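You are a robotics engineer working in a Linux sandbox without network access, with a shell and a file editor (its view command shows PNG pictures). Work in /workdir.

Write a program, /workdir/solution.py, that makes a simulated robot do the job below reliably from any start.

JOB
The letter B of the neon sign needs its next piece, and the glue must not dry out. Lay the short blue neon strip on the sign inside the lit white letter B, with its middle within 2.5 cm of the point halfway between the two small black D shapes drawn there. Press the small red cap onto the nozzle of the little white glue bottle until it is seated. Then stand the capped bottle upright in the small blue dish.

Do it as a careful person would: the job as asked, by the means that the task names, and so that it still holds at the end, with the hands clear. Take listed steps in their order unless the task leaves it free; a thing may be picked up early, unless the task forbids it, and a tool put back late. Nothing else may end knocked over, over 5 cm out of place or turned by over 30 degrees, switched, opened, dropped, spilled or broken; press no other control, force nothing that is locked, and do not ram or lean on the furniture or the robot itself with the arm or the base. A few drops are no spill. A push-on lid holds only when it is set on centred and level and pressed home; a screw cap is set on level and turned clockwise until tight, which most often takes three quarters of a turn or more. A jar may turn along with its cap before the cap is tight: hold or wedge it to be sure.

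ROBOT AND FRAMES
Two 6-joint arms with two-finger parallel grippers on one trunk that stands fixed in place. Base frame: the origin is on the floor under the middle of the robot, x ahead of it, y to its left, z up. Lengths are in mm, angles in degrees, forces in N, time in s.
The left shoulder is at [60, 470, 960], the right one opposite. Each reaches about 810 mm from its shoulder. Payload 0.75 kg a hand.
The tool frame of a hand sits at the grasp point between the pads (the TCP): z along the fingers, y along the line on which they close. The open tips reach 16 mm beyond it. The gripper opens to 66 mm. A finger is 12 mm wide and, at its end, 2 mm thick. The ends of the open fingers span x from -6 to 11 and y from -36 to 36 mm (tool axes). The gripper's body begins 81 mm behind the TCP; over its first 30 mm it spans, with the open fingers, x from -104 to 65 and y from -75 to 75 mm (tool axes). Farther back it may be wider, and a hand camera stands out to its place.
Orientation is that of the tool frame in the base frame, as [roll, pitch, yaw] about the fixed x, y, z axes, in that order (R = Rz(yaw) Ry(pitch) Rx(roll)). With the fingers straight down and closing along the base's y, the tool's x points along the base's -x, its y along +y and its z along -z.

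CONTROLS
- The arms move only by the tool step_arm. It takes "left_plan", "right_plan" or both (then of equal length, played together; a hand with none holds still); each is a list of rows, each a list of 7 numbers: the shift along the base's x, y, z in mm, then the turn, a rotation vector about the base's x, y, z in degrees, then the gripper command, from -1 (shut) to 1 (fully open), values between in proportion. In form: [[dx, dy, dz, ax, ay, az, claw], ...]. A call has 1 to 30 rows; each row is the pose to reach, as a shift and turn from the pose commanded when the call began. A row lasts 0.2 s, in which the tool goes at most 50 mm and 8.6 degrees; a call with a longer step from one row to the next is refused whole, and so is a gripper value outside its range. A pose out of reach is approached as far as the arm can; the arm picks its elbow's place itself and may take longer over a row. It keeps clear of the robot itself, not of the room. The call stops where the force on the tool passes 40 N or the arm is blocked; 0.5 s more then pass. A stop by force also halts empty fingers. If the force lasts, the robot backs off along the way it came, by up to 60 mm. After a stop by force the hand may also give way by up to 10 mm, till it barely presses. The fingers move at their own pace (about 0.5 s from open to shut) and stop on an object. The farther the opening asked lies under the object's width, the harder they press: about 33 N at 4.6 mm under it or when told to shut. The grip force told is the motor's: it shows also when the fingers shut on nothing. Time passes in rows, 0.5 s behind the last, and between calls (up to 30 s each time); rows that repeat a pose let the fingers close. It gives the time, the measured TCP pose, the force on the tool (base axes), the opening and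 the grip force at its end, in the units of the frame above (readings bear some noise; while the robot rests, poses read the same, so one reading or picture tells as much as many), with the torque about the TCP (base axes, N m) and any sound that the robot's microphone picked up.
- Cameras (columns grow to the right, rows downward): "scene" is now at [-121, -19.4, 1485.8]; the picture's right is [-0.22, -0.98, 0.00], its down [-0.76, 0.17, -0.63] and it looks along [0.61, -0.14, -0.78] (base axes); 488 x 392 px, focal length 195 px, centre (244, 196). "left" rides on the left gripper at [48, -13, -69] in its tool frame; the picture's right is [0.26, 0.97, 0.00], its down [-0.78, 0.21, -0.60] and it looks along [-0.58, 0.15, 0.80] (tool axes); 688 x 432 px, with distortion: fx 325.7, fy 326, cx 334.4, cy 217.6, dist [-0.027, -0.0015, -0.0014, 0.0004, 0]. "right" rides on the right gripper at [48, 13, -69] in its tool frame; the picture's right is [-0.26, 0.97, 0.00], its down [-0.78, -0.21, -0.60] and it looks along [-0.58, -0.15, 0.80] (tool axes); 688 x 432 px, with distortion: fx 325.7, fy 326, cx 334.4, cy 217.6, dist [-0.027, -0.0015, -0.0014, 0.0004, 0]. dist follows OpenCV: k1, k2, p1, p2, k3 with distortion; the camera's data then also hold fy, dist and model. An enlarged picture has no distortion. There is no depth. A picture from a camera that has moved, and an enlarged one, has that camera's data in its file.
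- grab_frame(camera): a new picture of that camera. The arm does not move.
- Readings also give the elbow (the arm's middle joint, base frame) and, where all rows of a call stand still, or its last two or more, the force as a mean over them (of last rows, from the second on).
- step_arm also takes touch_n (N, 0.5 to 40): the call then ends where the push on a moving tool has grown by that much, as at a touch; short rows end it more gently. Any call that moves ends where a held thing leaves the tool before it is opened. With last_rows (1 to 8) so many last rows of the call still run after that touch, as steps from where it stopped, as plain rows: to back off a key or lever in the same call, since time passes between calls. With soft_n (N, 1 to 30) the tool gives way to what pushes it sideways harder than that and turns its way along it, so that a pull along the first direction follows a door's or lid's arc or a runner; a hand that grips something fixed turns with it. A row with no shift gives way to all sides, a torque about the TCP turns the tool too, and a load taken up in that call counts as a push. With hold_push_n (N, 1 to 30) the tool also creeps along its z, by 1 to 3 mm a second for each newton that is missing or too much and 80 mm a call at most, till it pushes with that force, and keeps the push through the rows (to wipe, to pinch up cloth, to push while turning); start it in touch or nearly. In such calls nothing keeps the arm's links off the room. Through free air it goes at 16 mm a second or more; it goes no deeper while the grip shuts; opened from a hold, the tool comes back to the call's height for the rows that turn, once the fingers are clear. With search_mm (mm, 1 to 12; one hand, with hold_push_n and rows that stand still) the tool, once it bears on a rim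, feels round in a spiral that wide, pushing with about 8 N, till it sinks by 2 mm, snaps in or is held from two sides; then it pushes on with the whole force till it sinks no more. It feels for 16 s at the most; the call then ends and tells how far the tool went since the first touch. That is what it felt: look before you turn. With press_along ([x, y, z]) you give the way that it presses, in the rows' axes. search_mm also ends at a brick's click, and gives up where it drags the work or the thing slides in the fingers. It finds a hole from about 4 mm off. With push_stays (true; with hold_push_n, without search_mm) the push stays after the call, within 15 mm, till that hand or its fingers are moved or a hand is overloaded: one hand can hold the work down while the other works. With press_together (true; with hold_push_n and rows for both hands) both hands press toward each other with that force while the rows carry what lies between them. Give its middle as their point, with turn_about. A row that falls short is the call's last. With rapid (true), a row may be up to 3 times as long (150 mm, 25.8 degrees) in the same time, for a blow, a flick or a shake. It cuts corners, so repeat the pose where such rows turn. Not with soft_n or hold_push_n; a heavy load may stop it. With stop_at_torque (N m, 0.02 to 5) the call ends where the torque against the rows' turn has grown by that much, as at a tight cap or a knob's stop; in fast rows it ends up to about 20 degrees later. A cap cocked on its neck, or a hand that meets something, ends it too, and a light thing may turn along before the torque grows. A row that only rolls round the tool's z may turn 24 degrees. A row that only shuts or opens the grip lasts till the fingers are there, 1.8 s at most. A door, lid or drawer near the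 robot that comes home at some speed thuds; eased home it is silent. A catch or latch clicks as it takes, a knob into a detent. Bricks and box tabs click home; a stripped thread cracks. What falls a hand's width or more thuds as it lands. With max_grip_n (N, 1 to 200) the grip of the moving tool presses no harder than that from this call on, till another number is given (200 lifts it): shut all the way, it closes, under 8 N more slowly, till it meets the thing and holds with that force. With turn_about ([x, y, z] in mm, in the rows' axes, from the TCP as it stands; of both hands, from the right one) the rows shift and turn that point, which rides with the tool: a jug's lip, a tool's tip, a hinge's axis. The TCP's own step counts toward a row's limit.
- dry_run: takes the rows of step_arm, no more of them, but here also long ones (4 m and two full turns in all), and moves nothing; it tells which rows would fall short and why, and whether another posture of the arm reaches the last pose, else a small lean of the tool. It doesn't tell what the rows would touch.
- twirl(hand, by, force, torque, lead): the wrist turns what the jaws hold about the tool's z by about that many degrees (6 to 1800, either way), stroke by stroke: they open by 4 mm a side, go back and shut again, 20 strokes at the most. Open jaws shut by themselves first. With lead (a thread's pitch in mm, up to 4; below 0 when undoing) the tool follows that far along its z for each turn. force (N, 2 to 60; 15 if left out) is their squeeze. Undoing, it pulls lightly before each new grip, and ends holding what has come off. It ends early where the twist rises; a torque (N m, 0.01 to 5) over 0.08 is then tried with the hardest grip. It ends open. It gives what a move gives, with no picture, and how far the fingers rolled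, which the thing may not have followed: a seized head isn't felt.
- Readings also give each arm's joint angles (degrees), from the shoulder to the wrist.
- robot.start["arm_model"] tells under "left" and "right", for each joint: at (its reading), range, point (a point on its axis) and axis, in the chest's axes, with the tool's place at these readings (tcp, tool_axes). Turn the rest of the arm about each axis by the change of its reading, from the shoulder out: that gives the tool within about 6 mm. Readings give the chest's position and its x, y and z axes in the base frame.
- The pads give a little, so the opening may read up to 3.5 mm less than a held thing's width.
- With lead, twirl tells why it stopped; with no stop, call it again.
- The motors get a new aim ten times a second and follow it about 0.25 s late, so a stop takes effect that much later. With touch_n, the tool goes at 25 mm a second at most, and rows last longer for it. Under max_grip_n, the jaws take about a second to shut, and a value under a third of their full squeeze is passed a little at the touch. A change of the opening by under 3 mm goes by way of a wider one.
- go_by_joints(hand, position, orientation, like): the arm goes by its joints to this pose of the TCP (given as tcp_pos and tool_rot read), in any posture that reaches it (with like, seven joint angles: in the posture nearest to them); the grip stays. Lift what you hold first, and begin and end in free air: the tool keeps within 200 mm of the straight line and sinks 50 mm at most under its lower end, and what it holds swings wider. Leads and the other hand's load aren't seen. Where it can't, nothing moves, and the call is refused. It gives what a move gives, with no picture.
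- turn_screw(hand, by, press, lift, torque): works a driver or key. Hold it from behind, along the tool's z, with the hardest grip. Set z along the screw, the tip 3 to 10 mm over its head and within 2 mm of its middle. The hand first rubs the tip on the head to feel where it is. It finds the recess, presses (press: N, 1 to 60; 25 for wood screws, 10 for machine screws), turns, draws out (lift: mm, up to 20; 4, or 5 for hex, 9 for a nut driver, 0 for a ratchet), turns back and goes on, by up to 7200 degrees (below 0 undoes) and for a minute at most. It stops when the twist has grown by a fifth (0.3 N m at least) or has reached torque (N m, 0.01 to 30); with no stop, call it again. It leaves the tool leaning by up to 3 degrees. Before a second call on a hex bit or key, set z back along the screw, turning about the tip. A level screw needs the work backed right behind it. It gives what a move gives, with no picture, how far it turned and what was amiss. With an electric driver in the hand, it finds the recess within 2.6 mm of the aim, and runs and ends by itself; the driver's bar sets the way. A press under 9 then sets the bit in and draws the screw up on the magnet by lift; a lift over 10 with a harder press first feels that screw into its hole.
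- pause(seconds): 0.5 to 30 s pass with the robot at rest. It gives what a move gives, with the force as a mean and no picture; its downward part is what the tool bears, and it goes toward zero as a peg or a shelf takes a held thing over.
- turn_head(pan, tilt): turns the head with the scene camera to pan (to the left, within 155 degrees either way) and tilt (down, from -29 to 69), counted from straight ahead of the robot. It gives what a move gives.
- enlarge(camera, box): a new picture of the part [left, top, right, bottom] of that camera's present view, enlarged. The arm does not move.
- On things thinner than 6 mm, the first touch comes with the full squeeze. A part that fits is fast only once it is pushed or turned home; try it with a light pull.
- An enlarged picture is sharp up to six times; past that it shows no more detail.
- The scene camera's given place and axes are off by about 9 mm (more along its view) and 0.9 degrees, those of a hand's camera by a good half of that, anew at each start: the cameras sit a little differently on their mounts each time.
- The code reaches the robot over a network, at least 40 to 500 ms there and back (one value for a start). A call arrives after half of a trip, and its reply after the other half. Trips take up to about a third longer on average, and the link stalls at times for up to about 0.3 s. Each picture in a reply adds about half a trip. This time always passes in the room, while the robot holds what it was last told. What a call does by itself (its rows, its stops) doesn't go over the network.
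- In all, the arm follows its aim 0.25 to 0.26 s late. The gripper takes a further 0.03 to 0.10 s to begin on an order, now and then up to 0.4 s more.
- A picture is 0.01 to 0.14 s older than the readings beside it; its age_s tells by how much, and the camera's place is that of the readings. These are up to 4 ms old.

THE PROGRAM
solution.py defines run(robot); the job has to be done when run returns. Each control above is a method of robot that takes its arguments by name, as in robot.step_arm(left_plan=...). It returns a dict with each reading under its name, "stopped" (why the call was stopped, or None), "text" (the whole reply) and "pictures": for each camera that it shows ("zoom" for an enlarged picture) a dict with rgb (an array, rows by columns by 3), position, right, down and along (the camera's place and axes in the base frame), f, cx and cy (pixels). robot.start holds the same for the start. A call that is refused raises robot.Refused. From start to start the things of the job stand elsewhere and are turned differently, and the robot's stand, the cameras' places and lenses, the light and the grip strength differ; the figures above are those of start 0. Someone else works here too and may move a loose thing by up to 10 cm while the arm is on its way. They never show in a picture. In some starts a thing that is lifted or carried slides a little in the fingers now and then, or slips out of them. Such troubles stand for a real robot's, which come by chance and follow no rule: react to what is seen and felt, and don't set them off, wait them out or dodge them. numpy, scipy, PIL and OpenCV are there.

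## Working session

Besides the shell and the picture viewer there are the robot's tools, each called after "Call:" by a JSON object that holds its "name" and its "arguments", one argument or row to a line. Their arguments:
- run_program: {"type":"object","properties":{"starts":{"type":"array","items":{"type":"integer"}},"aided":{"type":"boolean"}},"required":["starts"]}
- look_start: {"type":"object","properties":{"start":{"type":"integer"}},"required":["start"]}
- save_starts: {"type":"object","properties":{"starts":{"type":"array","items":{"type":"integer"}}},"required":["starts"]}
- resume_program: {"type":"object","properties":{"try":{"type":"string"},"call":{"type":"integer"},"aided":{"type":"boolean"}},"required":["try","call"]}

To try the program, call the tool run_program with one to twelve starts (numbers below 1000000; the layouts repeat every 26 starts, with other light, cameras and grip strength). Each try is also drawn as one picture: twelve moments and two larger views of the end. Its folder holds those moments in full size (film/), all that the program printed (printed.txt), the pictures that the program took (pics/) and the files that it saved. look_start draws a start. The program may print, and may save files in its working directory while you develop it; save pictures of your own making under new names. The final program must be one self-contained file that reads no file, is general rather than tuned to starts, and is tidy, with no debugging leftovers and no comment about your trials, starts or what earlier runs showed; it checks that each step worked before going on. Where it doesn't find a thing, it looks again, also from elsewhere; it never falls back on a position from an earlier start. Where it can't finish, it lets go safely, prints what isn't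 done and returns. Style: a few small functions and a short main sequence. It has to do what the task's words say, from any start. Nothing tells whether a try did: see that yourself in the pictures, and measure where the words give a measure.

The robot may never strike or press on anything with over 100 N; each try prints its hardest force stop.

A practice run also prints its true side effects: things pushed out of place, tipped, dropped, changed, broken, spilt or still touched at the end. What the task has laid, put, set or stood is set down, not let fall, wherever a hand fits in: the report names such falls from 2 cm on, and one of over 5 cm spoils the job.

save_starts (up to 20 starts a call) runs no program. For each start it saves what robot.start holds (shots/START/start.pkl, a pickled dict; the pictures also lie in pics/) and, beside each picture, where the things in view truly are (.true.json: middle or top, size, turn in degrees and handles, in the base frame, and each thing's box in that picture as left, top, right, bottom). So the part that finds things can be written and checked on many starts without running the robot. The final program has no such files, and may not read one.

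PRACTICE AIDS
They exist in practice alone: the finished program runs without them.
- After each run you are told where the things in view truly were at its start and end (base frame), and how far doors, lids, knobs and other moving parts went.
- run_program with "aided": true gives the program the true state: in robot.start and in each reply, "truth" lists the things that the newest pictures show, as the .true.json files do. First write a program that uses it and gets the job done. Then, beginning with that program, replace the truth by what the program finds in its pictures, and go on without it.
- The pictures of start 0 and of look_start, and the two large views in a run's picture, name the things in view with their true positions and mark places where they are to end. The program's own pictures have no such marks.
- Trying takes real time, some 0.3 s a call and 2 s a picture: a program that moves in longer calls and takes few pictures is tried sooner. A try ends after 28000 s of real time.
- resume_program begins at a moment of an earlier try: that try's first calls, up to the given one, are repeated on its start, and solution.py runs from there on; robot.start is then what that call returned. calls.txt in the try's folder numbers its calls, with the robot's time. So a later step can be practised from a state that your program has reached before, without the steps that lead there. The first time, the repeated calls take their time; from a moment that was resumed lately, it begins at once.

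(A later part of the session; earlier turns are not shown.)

```bash
cd /workdir && ls && ls runs | tail -5 && cat runs/013_start0/out.txt | head -150
```

```text
__pycache__
an.py
boxfit.py
caltest.py
dev.sh
errmodel.py
gauge.py
lag.py
lag2.py
lagfit.py
lib0.py
mk.sh
off.py
pics
runs
sfm.py
shots
solution.py
src
start0
t.py
tab.py
tfind.py
tplan.py
v
012_start21
012_start22
012_start4
012_start8
013_start0
 43   89s neon strip [582.03 -27.62] [581.29 -28.48 855.8 ] 1.0 0.3 6
 43   89s neon strip [582.03 -27.62] [579.61 -26.27 856.21] 1.0 0.61 6
 43   89s cap [343.5  155.75] [337.63 163.48 848.5 ] 1.0 0.22 2
 43   89s cap [379.5 -64. ] [379.04 -64.61 849.76] 1.0 0.72 6
 43   89s cap [ 291.8  -285.87] [ 285.15 -295.81  857.95] 1.0 0.27 5
 43   89s cap [ 264.6  -276.58] [ 255.31 -293.68  850.36] -0.14 0.06 3
 43   89s glue bottle [435.    44.75] [433.35  46.02 850.2 ] 1.0 0.38 6
 43   89s dish [391.35 177.31] [390.53 177.56 851.41] 1.0 0.8 6
 43   89s tape roll [562.17  69.84] [574.35  71.67 847.46] 1.0 0.16 6
 43   89s found [('neon strip', array([579.61, -26.27, 856.21])), ('cap', array([379.04, -64.61, 849.76])), ('glue bottle', array([433.35,  46.02, 850.2 ])), ('dish', array([390.53, 177.56, 851.41])), ('tape roll', array([574.35,  71.67, 847.46]))] [ 513.38 -114.62  854.  ]
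 43   89s move neon strip right cost 7.93 twist 10 pitch 39.0 slack 29.67 147.34 [ 48.  54.  47. -31.  51.  54.] [ 45.  30.  93. -42.  29.  63.]
 47  118s measure neon strip right [579.64 -25.33 854.97] shift [ 0.03  0.94 -1.24  0.    0.    0.53] [0.69 0.4 ] vs true [ 1.6 -5.3  1. ] tilt 0/0
 47  118s move neon strip right cost 7.87 twist 10 pitch 39.0 slack 29.9 147.34 [ 48.  54.  47. -31.  51.  53.] [ 45.  30.  93. -42.  29.  63.]
 50  126s confirm neon strip shift [-7.13  0.25] [0.29] vs true [-5.5 -5.1  1. ] tilt 0/0
 50  126s SETBACK the neon strip does not stay where it was seen
 50  126s move neon strip right cost 7.87 twist 10 pitch 39.0 slack 29.9 147.34 [ 48.  54.  47. -31.  51.  53.] [ 45.  30.  93. -42.  29.  63.]
 54  134s measure neon strip right [579.67 -25.2  855.01] shift [0.02 0.13 0.04 0.   0.   0.42] [0.65 0.46] vs true [ 1.7 -5.2  1. ] tilt 0/0
 54  134s move neon strip right cost 7.71 twist 10 pitch 39.0 slack 30.42 147.34 [ 48.  54.  48. -31.  51.  53.] [ 45.  30.  93. -42.  29.  63.]
 57  141s confirm neon strip shift [-7.58  0.16] [0.25] vs true [-5.9 -5.   1. ] tilt 0/0
 57  141s SETBACK the neon strip does not stay where it was seen
 57  141s move neon strip right cost 7.71 twist 10 pitch 39.0 slack 30.42 147.34 [ 48.  54.  48. -31.  51.  53.] [ 45.  30.  93. -42.  29.  63.]
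 61  149s measure neon strip right [578.65 -25.25 855.4 ] shift [-1.02 -0.05  0.39  0.    0.    0.  ] [0.64 0.41] vs true [ 0.6 -5.3  1.4] tilt 0/0
 61  149s move neon strip right cost 7.53 twist 10 pitch 39.0 slack 31.09 147.34 [ 48.  54.  48. -31.  51.  53.] [ 45.  30.  93. -42.  29.  63.]
 64  156s confirm neon strip shift [-8.8  -0.01] [0.21] vs true [-8.2 -5.3  1.4] tilt 0/0
 64  156s SETBACK the neon strip does not stay where it was seen
 64  156s move neon strip right cost 7.53 twist 10 pitch 39.0 slack 31.09 147.34 [ 48.  54.  48. -31.  51.  53.] [ 45.  30.  93. -42.  29.  63.]
 68  165s measure neon strip right [579.   -25.42 855.36] shift [ 0.35 -0.17 -0.04  0.    0.   -0.21] [0.65 0.43] vs true [ 1.  -5.4  1.4] tilt 0/0
 68  165s move neon strip right cost 7.64 twist 10 pitch 39.0 slack 30.68 147.34 [ 48.  54.  48. -31.  51.  53.] [ 45.  30.  93. -42.  29.  63.]
 71  172s confirm neon strip shift [-7.86  0.38] [0.24] vs true [-6.9 -5.   1.4] tilt 0/0
 71  172s SETBACK the neon strip does not stay where it was seen
 71  172s move neon strip right cost 7.64 twist 10 pitch 39.0 slack 30.68 147.34 [ 48.  54.  48. -31.  51.  53.] [ 45.  30.  93. -42.  29.  63.]
 75  180s measure neon strip right [579.4  -25.13 855.24] shift [ 0.4   0.29 -0.11  0.    0.   -0.05] [0.68 0.45] vs true [ 1.4 -5.1  1.2] tilt 0/0
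 75  180s move neon strip right cost 7.79 twist 10 pitch 39.0 slack 30.13 147.34 [ 48.  54.  47. -31.  51.  53.] [ 45.  30.  93. -42.  29.  63.]
 78  187s confirm neon strip shift [-7.6   0.06] [0.25] vs true [-6.2 -5.1  1.2] tilt 0/0
 78  187s SETBACK the neon strip does not stay where it was seen
 78  187s move neon strip right cost 7.79 twist 10 pitch 39.0 slack 30.13 147.34 [ 48.  54.  47. -31.  51.  53.] [ 45.  30.  93. -42.  29.  63.]
 82  196s measure neon strip right [579.34 -25.15 855.09] shift [-0.06 -0.02 -0.15  0.    0.   -0.16] [0.64 0.47] vs true [ 1.3 -5.2  1.1] tilt 0/0
 82  196s move neon strip right cost 7.85 twist 10 pitch 39.0 slack 29.95 147.34 [ 48.  54.  47. -31.  51.  54.] [ 45.  30.  93. -42.  29.  63.]
 85  203s confirm neon strip shift [-7.17  0.09] [0.27] vs true [-5.8 -5.1  1.1] tilt 0/0
 85  203s SETBACK the neon strip does not stay where it was seen
 85  203s move neon strip right cost 7.85 twist 10 pitch 39.0 slack 29.95 147.34 [ 48.  54.  47. -31.  51.  54.] [ 45.  30.  93. -42.  29.  63.]
 89  211s measure neon strip right [578.98 -25.25 855.25] shift [-0.36 -0.09  0.16  0.    0.    0.39] [0.66 0.47] vs true [ 1.  -5.2  1.2] tilt 0/0
 89  211s move neon strip right cost 7.6 twist 10 pitch 39.0 slack 30.83 147.34 [ 48.  54.  48. -31.  51.  53.] [ 45.  30.  93. -42.  29.  63.]
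 92  218s confirm neon strip shift [-7.41  0.15] [0.29] vs true [-6.4 -5.1  1.2] tilt 0/0
 92  218s SETBACK the neon strip does not stay where it was seen
 92  218s move neon strip right cost 7.6 twist 10 pitch 39.0 slack 30.83 147.34 [ 48.  54.  48. -31.  51.  53.] [ 45.  30.  93. -42.  29.  63.]
 96  226s measure neon strip right [579.42 -25.34 855.41] shift [ 0.44 -0.1   0.16  0.    0.   -0.08] [0.68 0.42] vs true [ 1.4 -5.3  1.4] tilt 0/0
 96  226s move neon strip right cost 7.68 twist 10 pitch 39.0 slack 30.47 147.34 [ 48.  54.  48. -31.  51.  53.] [ 45.  30.  93. -42.  29.  63.]
 99  234s confirm neon strip shift [-7.57  0.02] [0.29] vs true [-6.2 -5.3  1.4] tilt 0/0
 99  234s SETBACK the neon strip does not stay where it was seen
 99  234s TROUBLE the neon strip does not stay where it was seen
 99  234s move cap left cost 0.59 twist 210 pitch 24.0 slack 58.48 103.42 [60. 44. 62. -1. 50.  3.] [49. 29. 79. -1. 48.  2.]
104  249s measure glue bottle left [433.8   44.56 849.34] shift [ 0.46 -1.46 -0.86  0.    0.    5.52] [0.51 0.57] vs true [ 1.8 -7.4 -0.7] tilt 0/0
109  260s measure cap left [380.18 -66.24 847.93] shift [ 1.15 -1.63 -1.82  0.    0.    4.65] [0.66 0.73] vs true [ 0.2 -6.2 -1.8] tilt 0/0
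109  260s move cap left cost 0.64 twist 200 pitch 24.0 slack 56.74 102.21 [59. 45. 61.  2. 50. -5.] [48. 29. 79.  2. 48. -5.]
112  266s confirm cap shift [-0.03  0.21] [0.66] vs true [ 0.2 -6.  -1.8] tilt 0/0
115  272s down [ 0.28  0.51  0.73 -0.24  0.18  0.17]
116  274s gripped [ 5.51  2.17  0.68 -0.59 -0.31  0.22] 18.4 20.0
119  281s confirm glue bottle shift [-0.26  0.59] [0.21] vs true [ 1.5 -6.8 -0.7] tilt 0/0
120  281s in hand cap [ -1.37  -0.    -3.18   0.   -12.98  -0.  ] [0.59] [0.66] vs true [ 1.3 -8.  -2.6] tilt 3/0 vs true [-1.  -5.1  0.4] tilt 3/13
126  291s on nozzle [-0.71  0.06  6.32  0.11  0.18 -0.13]
127  293s press [ 2.15  0.17  4.44 -0.28 -0.45  0.34] [1.3, -2.3, 9.0] 
128  295s press [-0.3   0.97  0.52 -0.12  0.01  0.34] [1.1, -2.0, 6.6] 
   SOUND 129 heard snap
129  296s press [-0.92  2.11 -1.23  0.47  0.18 -0.3 ] [3.9, -3.8, 10.6] snap
137  311s measure cap left [432.75  45.81 899.19] shift [-0.01 -1.13  1.09  0.    0.    2.03] [0.87 0.66] vs true [ 1.8 -7.3 -1.5] tilt 0/0
137  311s cap miss [-0.99  1.12 -0.15] True
137  311s move glue bottle left cost 0.13 twist 120 pitch 12.0 slack 68.5 186.13 [49. 39. 66.  0. 63. -2.] [ 42.  16. 104.  -0.  49.   2.]
141  324s measure dish left [390.62 176.95 850.9 ] shift [ 0.09 -0.61 -0.51  0.    0.    0.63] [0.75 0.88] vs true [ 2.6 -6.   0.9] tilt None/0
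145  334s measure glue bottle left [432.91  45.59 848.68] shift [ 0.16 -0.22 -0.16  0.    0.    2.86] [0.32 0.4 ] vs true [ 1.9 -7.4 -1.3] tilt 0/0
145  334s move glue bottle left cost 0.13 twist 120 pitch 12.0 slack 68.29 185.82 [49. 39. 66. -0. 63.  1.] [ 42.  16. 103.  -0.  49.   2.]
148  340s confirm glue bottle shift [-0.21  0.33] [0.2] vs true [ 1.7 -7.1 -1.3] tilt 0/0
151  347s down [ 0.18  0.48 -3.74  0.42  0.11 -0.14]
152  350s gripped [ 0.68 -0.2  -4.23  0.33 -0.09 -0.11] 29.8 15.9
156  357s confirm dish shift [-27.63   4.44] [0.23] vs true [-25.   -1.6   0.9] tilt None/0
160  366s measure dish left [390.61 177.24 851.32] shift [-0.01  0.29  0.41  0.    0.    0.2 ] [0.55 0.86] vs true [ 2.6 -5.8  1.3] tilt None/0
162  370s confirm dish shift [-28.16   4.06] [0.22] vs true [-25.6  -1.7   1.3] tilt None/0
166  379s measure dish left [391.04 177.04 850.85] shift [ 0.43 -0.2  -0.46  0.    0.    0.04] [0.61 0.87] vs true [ 3.  -6.   0.9] tilt None/0
168  383s confirm dish shift [-27.1    4.06] [0.22] vs true [-24.1  -1.9   0.9] tilt None/0
172  392s measure dish left [390.9  177.33 851.33] shift [-0.14  0.29  0.48  0.    0.    0.04] [0.65 0.87] vs true [ 2.9 -5.7  1.3] tilt None/0
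172  392s SETBACK the dish does not stay where it was seen
179  408s set [ 3.65 -3.43  3.02 -1.37 -1.16  0.08]
182  413s move glue bottle left cost 0.15 twist 0 pitch 12.0 slack 69.17 185.74 [49. 39. 66. -0. 61.  1.] [ 42.  16. 103.  -0.  49.   2.]
188  427s measure dish left [390.64 177.27 851.21] shift [-0.26 -0.06 -0.12  0.    0.   -0.06] [0.75 0.89] vs true [ 2.6 -5.7  1.2] tilt None/0
192  438s measure glue bottle left [437.55  40.67 848.76] shift [ 0.38 -0.81 -2.83  0.   -0.    2.09] [0.31 0.41] vs true [ 1.7 -7.4 -1.3] tilt 0/2
192  438s move glue bottle left cost 0.16 twist 0 pitch 12.0 slack 68.9 185.92 [49. 39. 66. -1. 61.  4.] [ 42.  16. 103.  -0.  49.   2.]
195  444s confirm glue bottle shift [0.05 0.38] [0.23] vs true [ 1.8 -7.  -1.3] tilt 0/2
198  451s down [ 0.39 -0.27 -2.25 -0.4   0.12 -0.3 ]
199  454s gripped [ 0.22 -0.07 -4.25 -0.39  0.26 -0.21] 29.8 15.7
203  462s confirm dish shift [-29.01   4.56] [0.21] vs true [-26.4  -1.2   1.2] tilt None/0
207  470s measure dish left [390.67 176.97 851.04] shift [ 0.03 -0.3  -0.17  0.    0.   -0.2 ] [0.56 0.83] vs true [ 2.7 -6.   1. ] tilt None/0
209  474s confirm dish shift [-27.96   4.46] [0.21] vs true [-25.3  -1.6   1. ] tilt None/0
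213  483s measure dish left [390.91 177.15 851.13] shift [0.24 0.18 0.09 0.   0.   0.28] [0.61 0.84] vs true [ 2.9 -5.8  1.1] tilt None/0
215  487s confirm dish shift [-29.7    4.52] [0.2] vs true [-26.8  -1.3   1.1] tilt None/0
219  496s measure dish left [390.67 177.22 851.16] shift [-0.24  0.07  0.03  0.    0.   -0.42] [0.58 0.83] vs true [ 2.7 -5.8  1.2] tilt None/0
219  496s SETBACK the dish does not stay where it was seen
224  508s set [-0.74 -0.51  1.78  0.07 -0.06  0.01]
227  514s move glue bottle left cost 0.16 twist 0 pitch 12.0 slack 68.64 185.88 [49. 39. 66. -1. 61.  4.] [ 42.  16. 103.  -0.  49.   2.]
233  528s measure dish left [390.63 177.   851.07] shift [-0.04 -0.22 -0.1   0.    0.    0.58] [0.75 0.87] vs true [ 2.6 -6.   1.1] tilt None/0
237  538s measure glue bottle left [436.43  40.05 848.99] shift [-0.51 -0.33 -1.6   0.   -0.    3.01] [0.29 0.4 ] vs true [ 2.5 -7.1 -1. ] tilt 0/2
237  538s move glue bottle left cost 0.16 twist 350 pitch 12.0 slack 69.02 185.8 [49. 39. 66.  1. 61. -4.] [ 42.  16. 103.  -0.  49.   2.]
240  544s confirm glue bottle shift [-0.32  0.38] [0.22] vs true [ 2.2 -6.7 -1. ] tilt 0/2
243  551s down [ 0.77 -0.33 -1.14 -0.07 -0.41 -0.21]
244  554s gripped [ 0.25 -0.23 -3.09  0.2  -0.48 -0.66] 29.8 15.5
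247  560s confirm dish shift [-21.79   3.32] [0.26] vs true [-19.2  -2.7   1.1] tilt None/0
251  569s measure dish left [391.02 177.13 851.17] shift [ 0.39  0.13  0.1   0.    0.   -0.63] [0.64 0.85] vs true [ 3.  -5.9  1.2] tilt None/0
253  573s confirm dish shift [-28.3    4.54] [0.21] vs true [-25.3  -1.3   1.2] tilt None/0
257  582s measure dish left [391.11 176.84 850.88] shift [ 0.09 -0.29 -0.29  0.    0.    0.61] [0.62 0.83] vs true [ 3.1 -6.2  0.9] tilt None/0
259  586s confirm dish shift [-26.97   4.27] [0.22] vs true [-23.9  -1.9   0.9] tilt None/0
263  595s measure dish left [390.87 177.04 850.97] shift [-0.25  0.19  0.09  0.    0.   -0.54] [0.62 0.83] vs true [ 2.9 -6.   1. ] tilt None/0
263  595s SETBACK the dish does not stay where it was seen
270  611s set [ 2.4  -1.88  4.48 -1.15 -0.79  0.16]
273  616s move glue bottle left cost 0.16 twist 0 pitch 9.0 slack 59.46 175.0 [49. 41. 62.  1. 65. -4.] [ 42.  18. 101.  -0.  53.   2.]
279  630s measure dish left [390.57 177.04 851.05] shift [-0.29  0.    0.09  0.    0.    0.22] [0.74 0.88] vs true [ 2.6 -6.   1.1] tilt None/0
283  640s measure glue bottle left [439.66  37.42 848.78] shift [ 0.51 -0.27 -4.63 -0.    0.    5.22] [0.26 0.39] vs true [ 2.  -7.1 -1.3] tilt 0/3
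283  640s move glue bottle left cost 0.15 twist 0 pitch 9.0 slack 59.92 175.18 [49. 41. 63. -1. 64.  2.] [ 42.  18. 101.  -0.  53.   2.]
286  646s confirm glue bottle shift [-0.17  0.14] [0.21] vs true [ 1.9 -6.9 -1.3] tilt 0/3
289  653s down [ 0.31  0.67 -0.78 -0.26 -0.32  0.18]
290  655s gripped [-0.1   0.76 -2.01 -0.11 -0.18  0.27] 29.8 15.8
293  662s confirm dish shift [-24.86   3.89] [0.27] vs true [-22.3  -2.1   1.1] tilt None/0
297  670s measure dish left [391.   177.02 851.06] shift [ 0.43 -0.02  0.01  0.    0.   -0.  ] [0.6  0.86] vs true [ 3.  -6.   1.1] tilt None/0
299  674s confirm dish shift [-31.     4.68] [0.2] vs true [-28.   -1.3   1.1] tilt None/0
303  683s measure dish left [390.61 177.09 851.13] shift [-0.39  0.07  0.06  0.    0.   -0.06] [0.58 0.82] vs true [ 2.6 -5.9  1.1] tilt None/0
305  686s confirm dish shift [-31.03   4.68] [0.2] vs true [-28.4  -1.2   1.1] tilt None/0
309  695s measure dish left [390.84 176.91 851.17] shift [ 0.22 -0.17  0.04  0.    0.   -0.  ] [0.62 0.82] vs true [ 2.8 -6.1  1.2] tilt None/0
309  695s SETBACK the dish does not stay where it was seen
314  708s set [ 0.46 -1.35  1.81 -0.66 -0.31 -0.  ]
317  713s move glue bottle left cost 0.14 twist 0 pitch 9.0 slack 60.77 174.88 [49. 41. 63. -1. 64.  2.] [ 42.  18. 101.  -0.  53.   2.]
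323  727s measure dish left [390.75 176.76 850.78] shift [-0.09 -0.16 -0.39  0.    0.   -0.19] [0.7  0.88] vs true [ 2.7 -6.2  0.8] tilt None/0
327  738s measure glue bottle left [440.31  35.58 848.98] shift [-0.   -0.24 -1.61 -0.    0.    4.8 ] [0.26 0.38] vs true [ 2.3 -7.6 -1.1] tilt 0/4
327  738s move glue bottle left cost 0.14 twist 350 pitch 9.0 slack 60.79 174.96 [49. 41. 63.  0. 64. -4.] [ 42.  18. 101.  -0.  53.   2.]
330  743s confirm glue bottle shift [-0.39  0.5 ] [0.19] vs true [ 1.9 -7.1 -1.1] tilt 0/4
333  751s down [-0.44  0.74 -4.99  0.48  0.09 -0.12]
334  753s gripped [-0.53  0.65 -7.    0.48  0.1  -0.01] 29.8 15.6
338  761s confirm dish shift [-0.34  0.2 ] [0.38] vs true [ 2.4 -6.   0.8] tilt None/0
339  761s in hand glue bottle [ 2.31  0.    0.07 -0.    1.23  0.  ] [0.36] [0.36] vs true [ 4.7 -7.3 -0.7] tilt 4/0 vs true [ 3.6 -6.4 -1.1] tilt 4/1
342  767s set [-0.74 -0.1   1.85 -0.07 -0.1  -0.03]
350  784s measure glue bottle left [385.63 180.01 853.08] shift [-4.29  3.24 -3.52  0.    0.    6.09] [0.4  0.27] vs true [ 3.6 -6.9 -0.9] tilt 0/0
350  784s bottle miss [2.29 5.41 2.33]
```

```bash
cd /workdir && cat src/a_geom.py src/b_arm.py
```

```text
"""Lay the neon strip in the letter B, cap the glue bottle and stand it in the dish.

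Poses are 4x4 matrices in the base frame; lengths are in mm.
"""
import copy
import itertools
from dataclasses import dataclass

import cv2
import numpy as np
from scipy.optimize import least_squares, minimize
from scipy.spatial.transform import Rotation

UP = np.array([0.0, 0.0, 1.0])
BENCH = 850.0                               # its height, roughly; things are measured where they are
OPEN = 66.0                                 # the widest opening of the fingers
PLAY = 10.0                                 # between a finger and a thing that it is about to take
JOINTS = [0, 1, 3, 4, 5, 6]                 # the readings that belong to real joints


class Trouble(Exception):
    """A step that cannot be finished."""


class Setback(Trouble):
    """Something went wrong, but the step can be begun again."""


# ---------------------------------------------------------------- geometry

def unit(v):
    return v / np.linalg.norm(v, axis=-1, keepdims=True)


def turn(vector):
    """Rotation matrix of a rotation vector in degrees."""
    return cv2.Rodrigues(np.radians(np.asarray(vector, float)))[0]


def turn_of(matrix):
    return Rotation.from_matrix(matrix).as_rotvec(degrees=True)


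def pose_of(position, rotation):
    pose = np.eye(4)
    pose[:3, :3], pose[:3, 3] = rotation, position
    return pose


def shifted(pose, by):
    return pose_of(pose[:3, 3] + by, pose[:3, :3])


def carried(pose, points):
    return points @ pose[:3, :3].T + pose[:3, 3]


def gap(start, end):
    """Shift and turn that lead from one pose to another."""
    return np.r_[end[:3, 3] - start[:3, 3], turn_of(end[:3, :3] @ start[:3, :3].T)]


def advanced(pose, step):
    return pose_of(pose[:3, 3] + step[:3], turn(step[3:]) @ pose[:3, :3])


def bearing(direction):
    return np.degrees(np.arctan2(direction[1], direction[0]))


def spun(angle):
    return pose_of([0, 0, 0], turn(angle * UP))


def leaning(heading, pitch=0.0, roll=0.0):
    """Tool axes with the fingers down, leaning toward the heading and to its left."""
    return turn([0, 0, heading]) @ turn([0, -pitch, 0]) @ turn([roll, 0, 0]) @ np.diag([-1.0, 1.0, -1.0])


class Chain:
    """Kinematics of one arm; joint angles are in degrees."""

    def __init__(self, start, side):
        model = start["arm_model"][side]
        chest = pose_of(start["chest position"], np.transpose(start["chest axes"]))
        self.zero = np.array(model["at"])[JOINTS]
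        self.limits = np.array(model["range"])[JOINTS].T
        self.axes = unit(np.array(model["axis"])[JOINTS]) @ chest[:3, :3].T
        self.points = carried(chest, np.array(model["point"])[JOINTS])
        axes = Rotation.from_matrix(np.transpose(model["tool_axes"])).as_matrix()
        self.tool = chest @ pose_of(model["tcp"], axes)
        self.shoulder = self.points[1]
        self.hand_length = np.linalg.norm(self.tool[:3, 3] - self.points[4])
        self.length = np.linalg.norm(np.diff(self.points[[1, 2, 4]], axis=0), axis=1).sum()

    def forward(self, angles, jacobian=False):
        link, axes, points = np.eye(4), [], []
        for axis, point, angle in zip(self.axes, self.points, angles - self.zero):
            axes.append(link[:3, :3] @ axis)
            points.append(carried(link, point))
            rotation = turn(axis * angle)
            link = link @ pose_of(point - rotation @ point, rotation)
        pose = link @ self.tool
        if not jacobian:
            return pose
        return pose, np.c_[np.radians(np.cross(axes, pose[:3, 3] - points)), axes].T

    def inverse(self, pose, near):
        angles = np.array(near, float)
        for _ in range(25):
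            reached, jacobian = self.forward(angles, jacobian=True)
            step = np.linalg.solve(jacobian.T @ jacobian + 1e-4 * np.eye(6), jacobian.T @ gap(reached, pose))
            angles = np.clip(angles + step * min(1, 25 / (np.abs(step).max() + 1e-9)), *self.limits)
            if np.abs(step).max() < 0.01:
                break
        return angles

    def solve(self, pose):
        """Joint angles for a pose, well inside their ranges and with the wrist bent, or None."""
        waist = bearing(self.reach(pose)) * self.axes[0, 2]
        for roll in (0, 130, -130):
            angles = self.inverse(pose, [waist, 25, 75, 0, 60, roll])
            if (np.abs(gap(self.forward(angles), pose)).max() < 0.5 and angles[4] > 10 and abs(angles[3]) < 110
                    and np.all(np.abs(angles - self.limits) > 10)):
                return angles
        return None

    def reach(self, poses):
        """From the shoulder to the wrist."""
        return poses[..., :3, 3] - self.hand_length * poses[..., :3, 2] - self.shoulder

    def drawn_in(self, pose):
        """The pose, brought nearer to the shoulder if the arm would be stretched."""
        reach = self.reach(pose)
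        return shifted(pose, -max(0, np.linalg.norm(reach) + 25 - self.length) * unit(reach * [1, 1, 0]))


# ---------------------------------------------------------------- pictures

class View:
    """An undistorted picture, with the arm's joint angles when it was taken."""

    def __init__(self, picture, arm):
        self.arm, self.angles = arm, arm.read_angles()
        axes = Rotation.from_matrix(np.c_[picture["right"], picture["down"], picture["along"]])
        self.in_hand = np.linalg.inv(arm.forward(self.angles)) @ pose_of(picture["position"], axes.as_matrix())
        self.f = picture["f"]
        self.lens = np.array([[self.f, 0, picture["cx"]], [0, picture.get("fy", self.f), picture["cy"]], [0, 0, 1]])
        self.rgb = np.ascontiguousarray(picture["rgb"][..., :3])
        if "dist" in picture:
            self.rgb = cv2.undistort(self.rgb, self.lens, np.array(picture["dist"], float))
        self.maps = {}
        self.place()

    def place(self):
        """Set the camera's pose from the arm's present calibration."""
        errors = self.arm.errors
        self.tool = self.arm.forward(self.angles + errors[:6])
        self.pose = self.tool @ pose_of(errors[6:9], turn(errors[9:])) @ self.in_hand

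    def pixels(self, points):
        local = (points - self.pose[:3, 3]) @ self.pose[:3, :3] @ self.lens.T
        return local[..., :2] / np.maximum(local[..., 2:], 1.0)

    def local_rays(self, pixels):
        return unit(np.c_[pixels, np.ones(len(pixels))] @ np.linalg.inv(self.lens).T)


# ---------------------------------------------------------------- arms

class Arm(Chain):
    """One arm, moved in true poses: its joint errors and its joints' dead bands are made up for."""

    DEAD_BAND = np.array([0.17, 1.1, 0.55, 0.22, 0.33, 0.25])       # half widths
    STIFFNESS = np.array([43, 265, 227, 10.4, 37, 10.4])            # N m per radian

    def __init__(self, robot, side):
        super().__init__(robot.start, side)
        self.robot, self.side, self.reply = robot, side, robot.start
        self.sign = 1 if side == "left" else -1
        self.errors = np.zeros(12)          # joint offsets, then the camera mount's shift and turn
        self.tint = np.ones(3, np.float32)  # the camera's colour cast
        self.wide = None                    # the last whole picture
        self.aim = self.read_angles()       # what the joints were last told
        self.lead = np.zeros(6)             # how far the aim runs ahead of the joints in free air
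        self.band = np.zeros(6)             # where the joints stand in their dead bands
        self.opening = OPEN
        self.heard = ""
        self.load, self.held = None, None   # the thing in the fingers and its pose in the tool frame

    def reading(self, name):
        return self.reply[f"{self.side}_{name}"]

    def read_angles(self):
        axes = Rotation.from_euler("xyz", self.reading("tool_rot"), degrees=True).as_matrix()
        return self.inverse(pose_of(self.reading("tcp_pos"), axes), np.array(self.reading("joint angles"))[JOINTS])

    def angles(self):
        return self.read_angles() + self.errors[:6]

    def pose(self):
        return self.forward(self.angles())

    def joints_for(self, pose):
        angles = self.solve(pose)
        return self.inverse(pose, self.angles()) if angles is None else angles

    def play(self, aims, **options):
        """Send joint aims as rows; tell whether all of them ran. Raises Setback if the load is lost."""
        rows = [self.aim]
        for aim in aims:
            step = gap(self.forward(rows[-1]), self.forward(aim))
            count = int(max(np.linalg.norm(step[:3]) / 40, np.linalg.norm(step[3:]) / 6.5)) + 1
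            rows += list(np.linspace(rows[-1], aim, count + 1)[1:])
        for first in range(1, len(rows), 30):
            base, batch = self.forward(self.aim), rows[first:first + 30]
            plan = [[*gap(base, self.forward(aim)).tolist(), 2 * self.opening / OPEN - 1] for aim in batch]
            self.reply = self.robot.step_arm(**{f"{self.side}_plan": plan}, **options)
            self.aim, self.heard = batch[-1], self.heard + str(self.reply.get("heard", ""))
            if self.reply["stopped"]:
                self.aim, self.lead, self.band = self.read_angles(), np.zeros(6), np.zeros(6)
                break
        if self.load is not None:
            self.load.pose = self.pose() @ self.held
            if self.reading("width") < 0.55 * self.load.width:
                thing, self.load = self.load, None
                thing.pose, thing.lost = pose_of([*thing.middle()[:2], BENCH], np.eye(3)), True
                raise Setback(f"the {thing.name} slipped out of the fingers")
        return not self.reply["stopped"]

    def follow(self, path, free=True):
        """Run through a list of true joint angles; `free` says that nothing will be touched."""
        last, aims = self.read_angles(), []
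        for angles in np.array(path) - self.errors[:6]:
            band = np.clip(self.band + 4 * (angles - last), -self.DEAD_BAND, self.DEAD_BAND)
            self.lead, self.band, last = self.lead + band - self.band, band, angles
            aims.append(angles + self.lead)
        arrived = self.play(aims + aims[-1:])
        if free:
            self.lead = self.aim - self.read_angles()
        return arrived

    def swing(self, pose, pace=24.0):
        """Go by the joints, through free air."""
        goal = self.joints_for(pose)
        for _ in range(3):
            start = self.angles()
            step = gap(self.forward(start), pose)
            rows = int(max(np.linalg.norm(step[:3]) / pace, np.abs(goal - start).max() / 5)) + 2
            if self.follow([start + (goal - start) * np.sin(phase) ** 2 for phase in np.linspace(0, np.pi / 2, rows + 1)[1:]]):
                return
        raise Trouble(f"the {self.side} arm is blocked")

    def glide(self, pose, pace=10.0, free=True):
        """Go in a straight line, by about `pace` mm a row."""
        angles, path = self.angles(), []
        start = self.forward(angles)
        step = gap(start, pose)
        rows = int(max(np.linalg.norm(step[:3]) / pace, np.linalg.norm(step[3:]) / 3.5)) + 1
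        for share in np.linspace(0, 1, rows + 1)[1:]:
            angles = self.inverse(advanced(start, share * step), angles)
            path.append(angles)
        return self.follow(path, free)

    def come_down(self, pose, heights):
        """Sink toward a pose by stages, each of which also corrects the place."""
        for height in heights:
            for _ in range(3):
                self.glide(shifted(pose, height * UP), pace=2.5 + height / 8)
                if np.linalg.norm(gap(self.pose(), pose)[:2]) < 1.5 + height / 8:
                    break

    def touch_down(self, pose):
        """Sink until the tool is at the pose or rests on something; gives the height that is left."""
        for depth in (2, 4, 7):
            self.glide(shifted(pose, -depth * UP), pace=2.5, free=False)
            height = self.pose()[2, 3] - pose[2, 3]
            if height < 2:
                break
        return height

    def push_down(self, pose, newtons):
        """Press down harder by so much, and correct the tool's place sideways."""
        tool, jacobian = self.forward(self.angles(), jacobian=True)
        give = np.degrees(np.degrees(jacobian[2]) / 1000 / self.STIFFNESS)
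        aim = self.aim - newtons * give + 0.7 * np.linalg.solve(jacobian, gap(tool, pose) * [1, 1, 0, 1, 1, 1])
        return self.play([(self.aim + aim) / 2, aim, aim])

    def ease(self):
        """Stop pressing."""
        aim = self.read_angles() + self.lead
        self.play([(self.aim + aim) / 2, aim])

    def grip(self, opening, **options):
        self.opening = opening
        self.play([self.aim] * 3, **options)

    def look(self, points=None):
        """A picture from the hand's camera, enlarged around some points if they are given."""
        if points is None:
            self.wide = View(self.robot.grab_frame(camera=self.side)["pictures"][self.side], self)
            return self.wide
        eye = copy.copy(self.wide)
        eye.angles = self.read_angles()
        eye.place()
        pixels, size = eye.pixels(points), np.array(eye.rgb.shape[1::-1])
        share = np.clip(1.3 * np.max(np.ptp(pixels, axis=0) / size) + 0.12, 0.2, 1)
        corner = np.clip((pixels.min(0) + pixels.max(0) - share * size) / 2, 0, (1 - share) * size)
        box = [int(edge) for edge in (*corner, *(corner + share * size))]
        return View(self.robot.enlarge(camera=self.side, box=box)["pictures"]["zoom"], self)
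```

```bash
cd /workdir && cat src/c_cal.py src/d_see.py
```

```text
# ---------------------------------------------------------------- calibration

# x, y toward the arm's own side, z, heading toward the other side, pitch, roll
SURVEY = [(250, 190, 1070, 10, 0, 0), (290, 60, 1060, -10, 5, 10), (330, 230, 1025, 55, 10, 0),
          (400, 160, 1015, 70, 0, -12), (440, 190, 1030, 10, -5, 18), (490, 100, 1020, 30, 25, 0),
          (410, 40, 1020, 0, 18, 22), (330, 70, 1010, -30, 12, 15), (370, -10, 1040, 50, 25, 0),
          (280, 100, 1040, 80, 0, -12)]
ERROR_SPREAD = np.array([0.6, 0.5, 0.5, 2.5, 2, 2, 4, 4, 4, 0.35, 0.35, 0.35])


def rest_pose(arm):
    return pose_of([235, arm.sign * 310, 1090], leaning(-arm.sign * 20))


def survey_poses(arm):
    return [pose_of([x, arm.sign * y, z], leaning(-arm.sign * heading, pitch, -arm.sign * roll))
            for x, y, z, heading, pitch, roll in SURVEY]


def features(views):
    """Rays and descriptors of the image features of one camera, its fingers left out."""
    greys = [cv2.cvtColor(view.rgb, cv2.COLOR_RGB2GRAY) for view in views]
    brightest = np.percentile(greys, 85, axis=0)
    free = cv2.erode(np.uint8(brightest > 0.35 * np.percentile(brightest, 90)), np.ones((11, 11)))
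    for view, grey in zip(views, greys):
        keys, codes = cv2.SIFT_create(1200, contrastThreshold=0.012).detectAndCompute(grey, free)
        yield view.local_rays([key.pt for key in keys]), np.sqrt(codes / codes.sum(1, keepdims=True))


def matched_rays(first, second):
    likeness = first[1] @ second[1].T
    rows, best = np.arange(len(likeness)), likeness.argmax(1)
    mutual, top = likeness.argmax(0)[best] == rows, likeness[rows, best]
    likeness[rows, best] = 0
    keep = mutual & (1 - top < 0.64 * (1 - likeness.max(1)))
    a, b = first[0][keep], second[0][best[keep]]
    if len(a) >= 15:
        _, agree = cv2.findEssentialMat(a[:, :2] / a[:, 2:], b[:, :2] / b[:, 2:], np.eye(3),
                                        cv2.USAC_MAGSAC, 0.999, 0.0037)
        if agree is not None and agree.sum() >= 12:
            return a[agree.ravel() > 0], b[agree.ravel() > 0]
    return a[:0], b[:0]


def calibrate(arms, views):
    """Fit joint offsets and camera mounts so that rays to the same feature meet."""
    views = [[view for view in views if view.arm is arm] for arm in arms]
    found = [feature for own in views for feature in features(own)]
    views = sum(views, [])
    pairs = list(itertools.combinations(range(len(views)), 2))
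    matches = [matched_rays(found[i], found[j]) for i, j in pairs]
    first, second = np.repeat(pairs, [len(a) for a, _ in matches], axis=0).T
    rays_a, rays_b = map(np.vstack, zip(*matches))

    def misses(scaled):
        for arm, errors in zip(arms, scaled.reshape(-1, 12)):
            arm.errors = errors * ERROR_SPREAD
        for view in views:
            view.place()
        poses = np.array([view.pose for view in views])
        a = np.einsum("nij,nj->ni", poses[first, :3, :3], rays_a)
        b = np.einsum("nij,nj->ni", poses[second, :3, :3], rays_b)
        base = poses[first, :3, 3] - poses[second, :3, 3]
        across_a, across_b = np.cross(base, a), np.cross(base, b)
        return views[0].f * (across_a * b).sum(1) / np.sqrt((across_a ** 2 + across_b ** 2).sum(1))

    def cost(scaled, width):
        miss = misses(scaled)
        return np.r_[np.sign(miss) * width * np.sqrt(np.log1p((miss / width) ** 2)), scaled * max(width, 1)]

    scaled = np.zeros(12 * len(arms))
    for width in (20, 5, 1.5, 0.6):
        scaled = least_squares(cost, scaled, args=(width,), max_nfev=12).x
    if np.sum(np.abs(misses(scaled)) < 1) < 300:
        raise Trouble("the hand cameras could not be calibrated")


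# ---------------------------------------------------------------- finding things

AREA = np.array([[240.0, -400.0], [760.0, 480.0]])      # the part of the bench that is searched
CELL = 1.5
ON_BENCH = np.eye(6)[[0, 1, 2, 5]]                      # the ways in which a resting thing may be off

# A colour is the dimmest level at which it can be told, then half planes (a, b, c) in which
# a log(R/G) + b log(B/G) + c > 0.
RED = (20, (10, 0, -2.8), (0, 15, 4.2))
TAN = (45, (20, -20, -2.6), (-20, -20, 1.2))
LAVENDER = (55, (40, 40, -1.8), (0, -20, 4.5), (30, 0, 1.8), (-30, 0, 3.6))
PALE_BLUE = (55, (-12, 12, -2.6), (-20, 0, -1.4))
DEEP_BLUE = (20, (-10, 10, -3.2), (-20, 0, -2.0))


def tint_of(views):
    """The colour cast of a camera, from the grey parts of its pictures."""
    pixels = np.vstack([view.rgb[::4, ::4].reshape(-1, 3) for view in views]).astype(np.float32)
    level = pixels.mean(1)
    grey = (level > 70) & (pixels.max(1) < 240) & (np.ptp(pixels, axis=1) < 0.3 * level)
    return np.median(pixels[grey] / level[grey, None], axis=0)


def evidence(view, colour):
    """Per pixel, from -1 to 1, whether it has the colour; black ones (the fingers) tell nothing."""
    if colour not in view.maps:
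        rgb = cv2.GaussianBlur(view.rgb / view.arm.tint, (0, 0), min(1.6, view.f / 450))
        logs, level = np.log(rgb + 8), rgb.max(2)
        reddish, bluish = logs[..., 0] - logs[..., 1], logs[..., 2] - logs[..., 1]
        score = np.clip(np.min([a * reddish + b * bluish + c for a, b, c in colour[1:]], axis=0), -1, 1)
        view.maps[colour] = score * np.clip(np.where(score > 0, (level - colour[0]) / 15, (level - 50) / 30), 0, 1)
    return view.maps[colour]


def from_above(views, pictures, height):
    """One-channel pictures laid on a level plane over the bench, zero where they do not show it."""
    x, y = np.meshgrid(*(np.arange(low, high, CELL) for low, high in AREA.T))
    plane = np.dstack([x, y, np.full_like(x, BENCH + height)])
    return np.array([cv2.remap(picture, view.pixels(plane).astype(np.float32), None, cv2.INTER_LINEAR)
                     for view, picture in zip(views, pictures)])


def patches(mask, lengths, widths):
    """Poses on the bench, x along their length, of the patches of a top view that have the given size."""
    for outline in cv2.findContours(np.uint8(mask), cv2.RETR_LIST, cv2.CHAIN_APPROX_NONE)[0]:
        middle, sides, angle = cv2.minAreaRect(outline)
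        width, length = np.sort(sides) * CELL + CELL
        if (cv2.contourArea(outline, oriented=True) <= 0
                and lengths[0] <= length <= lengths[1] and widths[0] <= width <= widths[1]):
            yield pose_of([*(AREA[0] + CELL * np.array(middle)), BENCH], turn([0, 0, angle + 90 * (sides[0] < sides[1])]))


def cover(view, points, colour):
    """Sum of the evidence inside the outline of some points, and that outline's area."""
    outline = cv2.convexHull(np.clip(view.pixels(points), -2000, 3000).astype(np.float32))
    left, top, width, height = cv2.boundingRect(outline)
    corner = np.maximum([left, top], 0)
    window = evidence(view, colour)[corner[1]:max(top + height + 1, 0), corner[0]:max(left + width + 1, 0)]
    area = cv2.contourArea(outline) + 1
    if not window.size:
        return 0.0, area
    inside = cv2.fillConvexPoly(np.zeros(window.shape, np.uint8), np.int32(16 * (outline - corner)), 1, shift=4)
    return (cv2.mean(window, inside)[0] - 0.1) * cv2.countNonZero(inside), area


def lathe(*rings):
    angles = np.linspace(0, 2 * np.pi, 20, endpoint=False)
    return np.array([[radius * np.cos(angle), radius * np.sin(angle), z] for radius, z in rings for angle in angles])


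def on_its_side(middle, radius, tilt):
    """The two ways in which a round thing lies along x; `middle` is a height on its axis."""
    rotations = [turn([0, 0, yaw]) @ turn([0, tilt, 0]) for yaw in (0, 180)]
    return [pose_of(radius * UP - middle * rotation[:, 2], rotation) for rotation in rotations]


@dataclass(eq=False)
class Thing:
    """A rigid thing; its origin is the middle of its base."""

    name: str
    parts: list                 # the points and the colour of each convex part
    radius: float
    height: float
    level: float                # the height at which a top view is searched for its first part,
    lengths: tuple              # and the size of its patch there
    widths: tuple
    least: float                # the likeness that counts as a find
    rests: tuple = (np.eye(4),)
    width: float = 0.0          # between the fingers
    squeeze: float = 0.0        # N
    grasps: object = None       # gives the ways to hold it
    pose: np.ndarray = None     # where it was last seen or felt
    lost: bool = True           # whether it has to be searched for
    views: tuple = ()           # the close views that its pose comes from

    def shape(self):
        return np.vstack([points for points, _ in self.parts])

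    def points(self):
        return carried(self.pose, self.shape())

    def middle(self):
        return carried(self.pose, UP * self.height / 2)

    def stands(self):
        return self.pose[2, 2] > 0.8

    def post(self):
        """An upright cylinder around it: x, y, radius and top."""
        radius, height = (self.radius, self.height) if self.stands() else (self.height / 2 + 5, 2 * self.radius)
        return [*self.middle()[:2], radius, self.middle()[2] + height / 2]

    def covers(self, views, pose):
        return np.array([[cover(view, carried(pose, points), colour) for points, colour in self.parts]
                         for view in views])

    def likeness(self, views, pose):
        """From -1 to 1 for each view: how well its worst part stands out there from what lies around it."""
        contrasts = []
        for points, colour in self.parts:
            wider = points + 3 * unit((points - points.mean(0)) / np.ptp(points, axis=0) ** 2)
            inner, outer = (np.array([cover(view, carried(pose, shape), colour) for view in views]).T
                            for shape in (points, wider))
            inside, around = inner[0] / inner[1], (outer[0] - inner[0]) / (outer[1] - inner[1] + 1)
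            contrasts.append(np.minimum(inside, (inside - around) / 2 + 0.2))
        return np.min(contrasts, axis=0)

    def fit(self, views, pose, freedoms=ON_BENCH, within=0.1):
        """The pose near the given one at which the thing's outlines best cover its colours."""
        areas = self.covers(views, pose)[..., 1]

        def cost(steps):
            return -np.mean(self.covers(views, advanced(pose, steps @ freedoms))[..., 0] / areas) + 1e-5 * steps @ steps

        steps = np.zeros(len(freedoms))
        for size in (5, 1.5) if within < 0.5 else (5,):
            simplex = steps + size * np.eye(len(steps) + 1, len(steps), -1)
            steps = minimize(cost, steps, method="Nelder-Mead",
                             options=dict(initial_simplex=simplex, xatol=within, fatol=1, maxfev=250)).x
        return advanced(pose, steps @ freedoms)

    def guesses(self, views):
        """Patches of the thing's colour and size on which the views agree, each with the views that show it."""
        seen = from_above(views, [evidence(view, self.parts[0][1]) for view in views], self.level)
        size = int(0.7 * self.widths[0] / CELL) | 1
        disc = cv2.getStructuringElement(cv2.MORPH_ELLIPSE, (size, size))
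        found = []
        for agreement in (0.1, 0.45, 0.75):
            mask = cv2.morphologyEx(np.uint8(seen.sum(0) > agreement * np.abs(seen).sum(0) + 0.5), cv2.MORPH_OPEN, disc)
            for patch in patches(mask, self.lengths, self.widths):
                if all(np.linalg.norm(patch[:3, 3] - other) > 8 for other in found):
                    found.append(patch[:3, 3])
                    column, row = np.maximum(np.int32((patch[:2, 3] - AREA[0]) / CELL) - 6, 0)
                    shown = itertools.compress(views, np.abs(seen[:, row:row + 13, column:column + 13]).mean((1, 2)) > 0.4)
                    yield patch, sorted(shown, key=lambda view: np.linalg.norm(view.pose[:3, 3] - patch[:3, 3]))[:6]

    def find(self, views):
        """Look for the thing all over the bench, rather near its last place; tell whether it was found."""
        best, last = 0.0, self.pose
        for patch, near in self.guesses(views):
            for rest in self.rests if len(near) > 1 else ():
                pose = self.fit(near, patch @ rest, within=0.7)
                score = np.percentile(self.likeness(near, pose), 60) - 0.02 * abs(pose[2, 3] - BENCH - rest[2, 3])
                if last is None:
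                    score -= 0.3 * (pose[2, 2] < 0.8)
                else:
                    score -= 0.002 * max(0, np.linalg.norm(pose[:2, 3] - last[:2, 3]) - 130)
                DEBUG(self.name, patch[:2, 3], pose[:3, 3], pose[2, 2], score, len(near))
                if score > max(best, self.least):
                    best, self.pose, self.lost = score, pose, False
        return best > 0


def find_letter(views):
    """The pose halfway between the two D shapes, x along their row, or None."""
    greys = [view.rgb.mean(2, dtype=np.float32) for view in views]
    seen = np.ma.masked_less(from_above(views, greys, 4), 48)
    grey = np.ma.median(seen, axis=0).filled(0)
    ground = cv2.morphologyEx(grey, cv2.MORPH_CLOSE, np.ones((7, 7)))
    lit = from_above(views, [view.rgb.min(2).astype(np.float32) for view in views], 12)
    lit = np.ma.median(np.ma.masked_less(lit, 48), axis=0).filled(0) > 215
    rays = np.array([np.outer(np.arange(25, 115) / CELL, turn([0, 0, angle])[:2, 0]) for angle in range(0, 360, 10)])
    best, letter = 0.6, None
    for darkness in (0.85, 0.75, 0.65):
        for first, second in itertools.combinations(patches(grey < darkness * ground, (20, 38), (9, 22)), 2):
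            row, middle = second[:3, 3] - first[:3, 3], (first[:3, 3] + second[:3, 3]) / 2
            if 28 < np.linalg.norm(row) < 52 and min(abs(unit(row) @ shape[:3, 0]) for shape in (first, second)) > 0.85:
                around = np.float32((middle[:2] - AREA[0]) / CELL + rays)
                enclosed = cv2.remap(np.uint8(lit), around, None, cv2.INTER_NEAREST).max(1).mean()
                DEBUG('D', darkness, middle, np.linalg.norm(row), enclosed)
                if enclosed > best:
                    best, letter = enclosed, pose_of(middle + 4 * UP, turn(UP * bearing(row)))
    return letter
```

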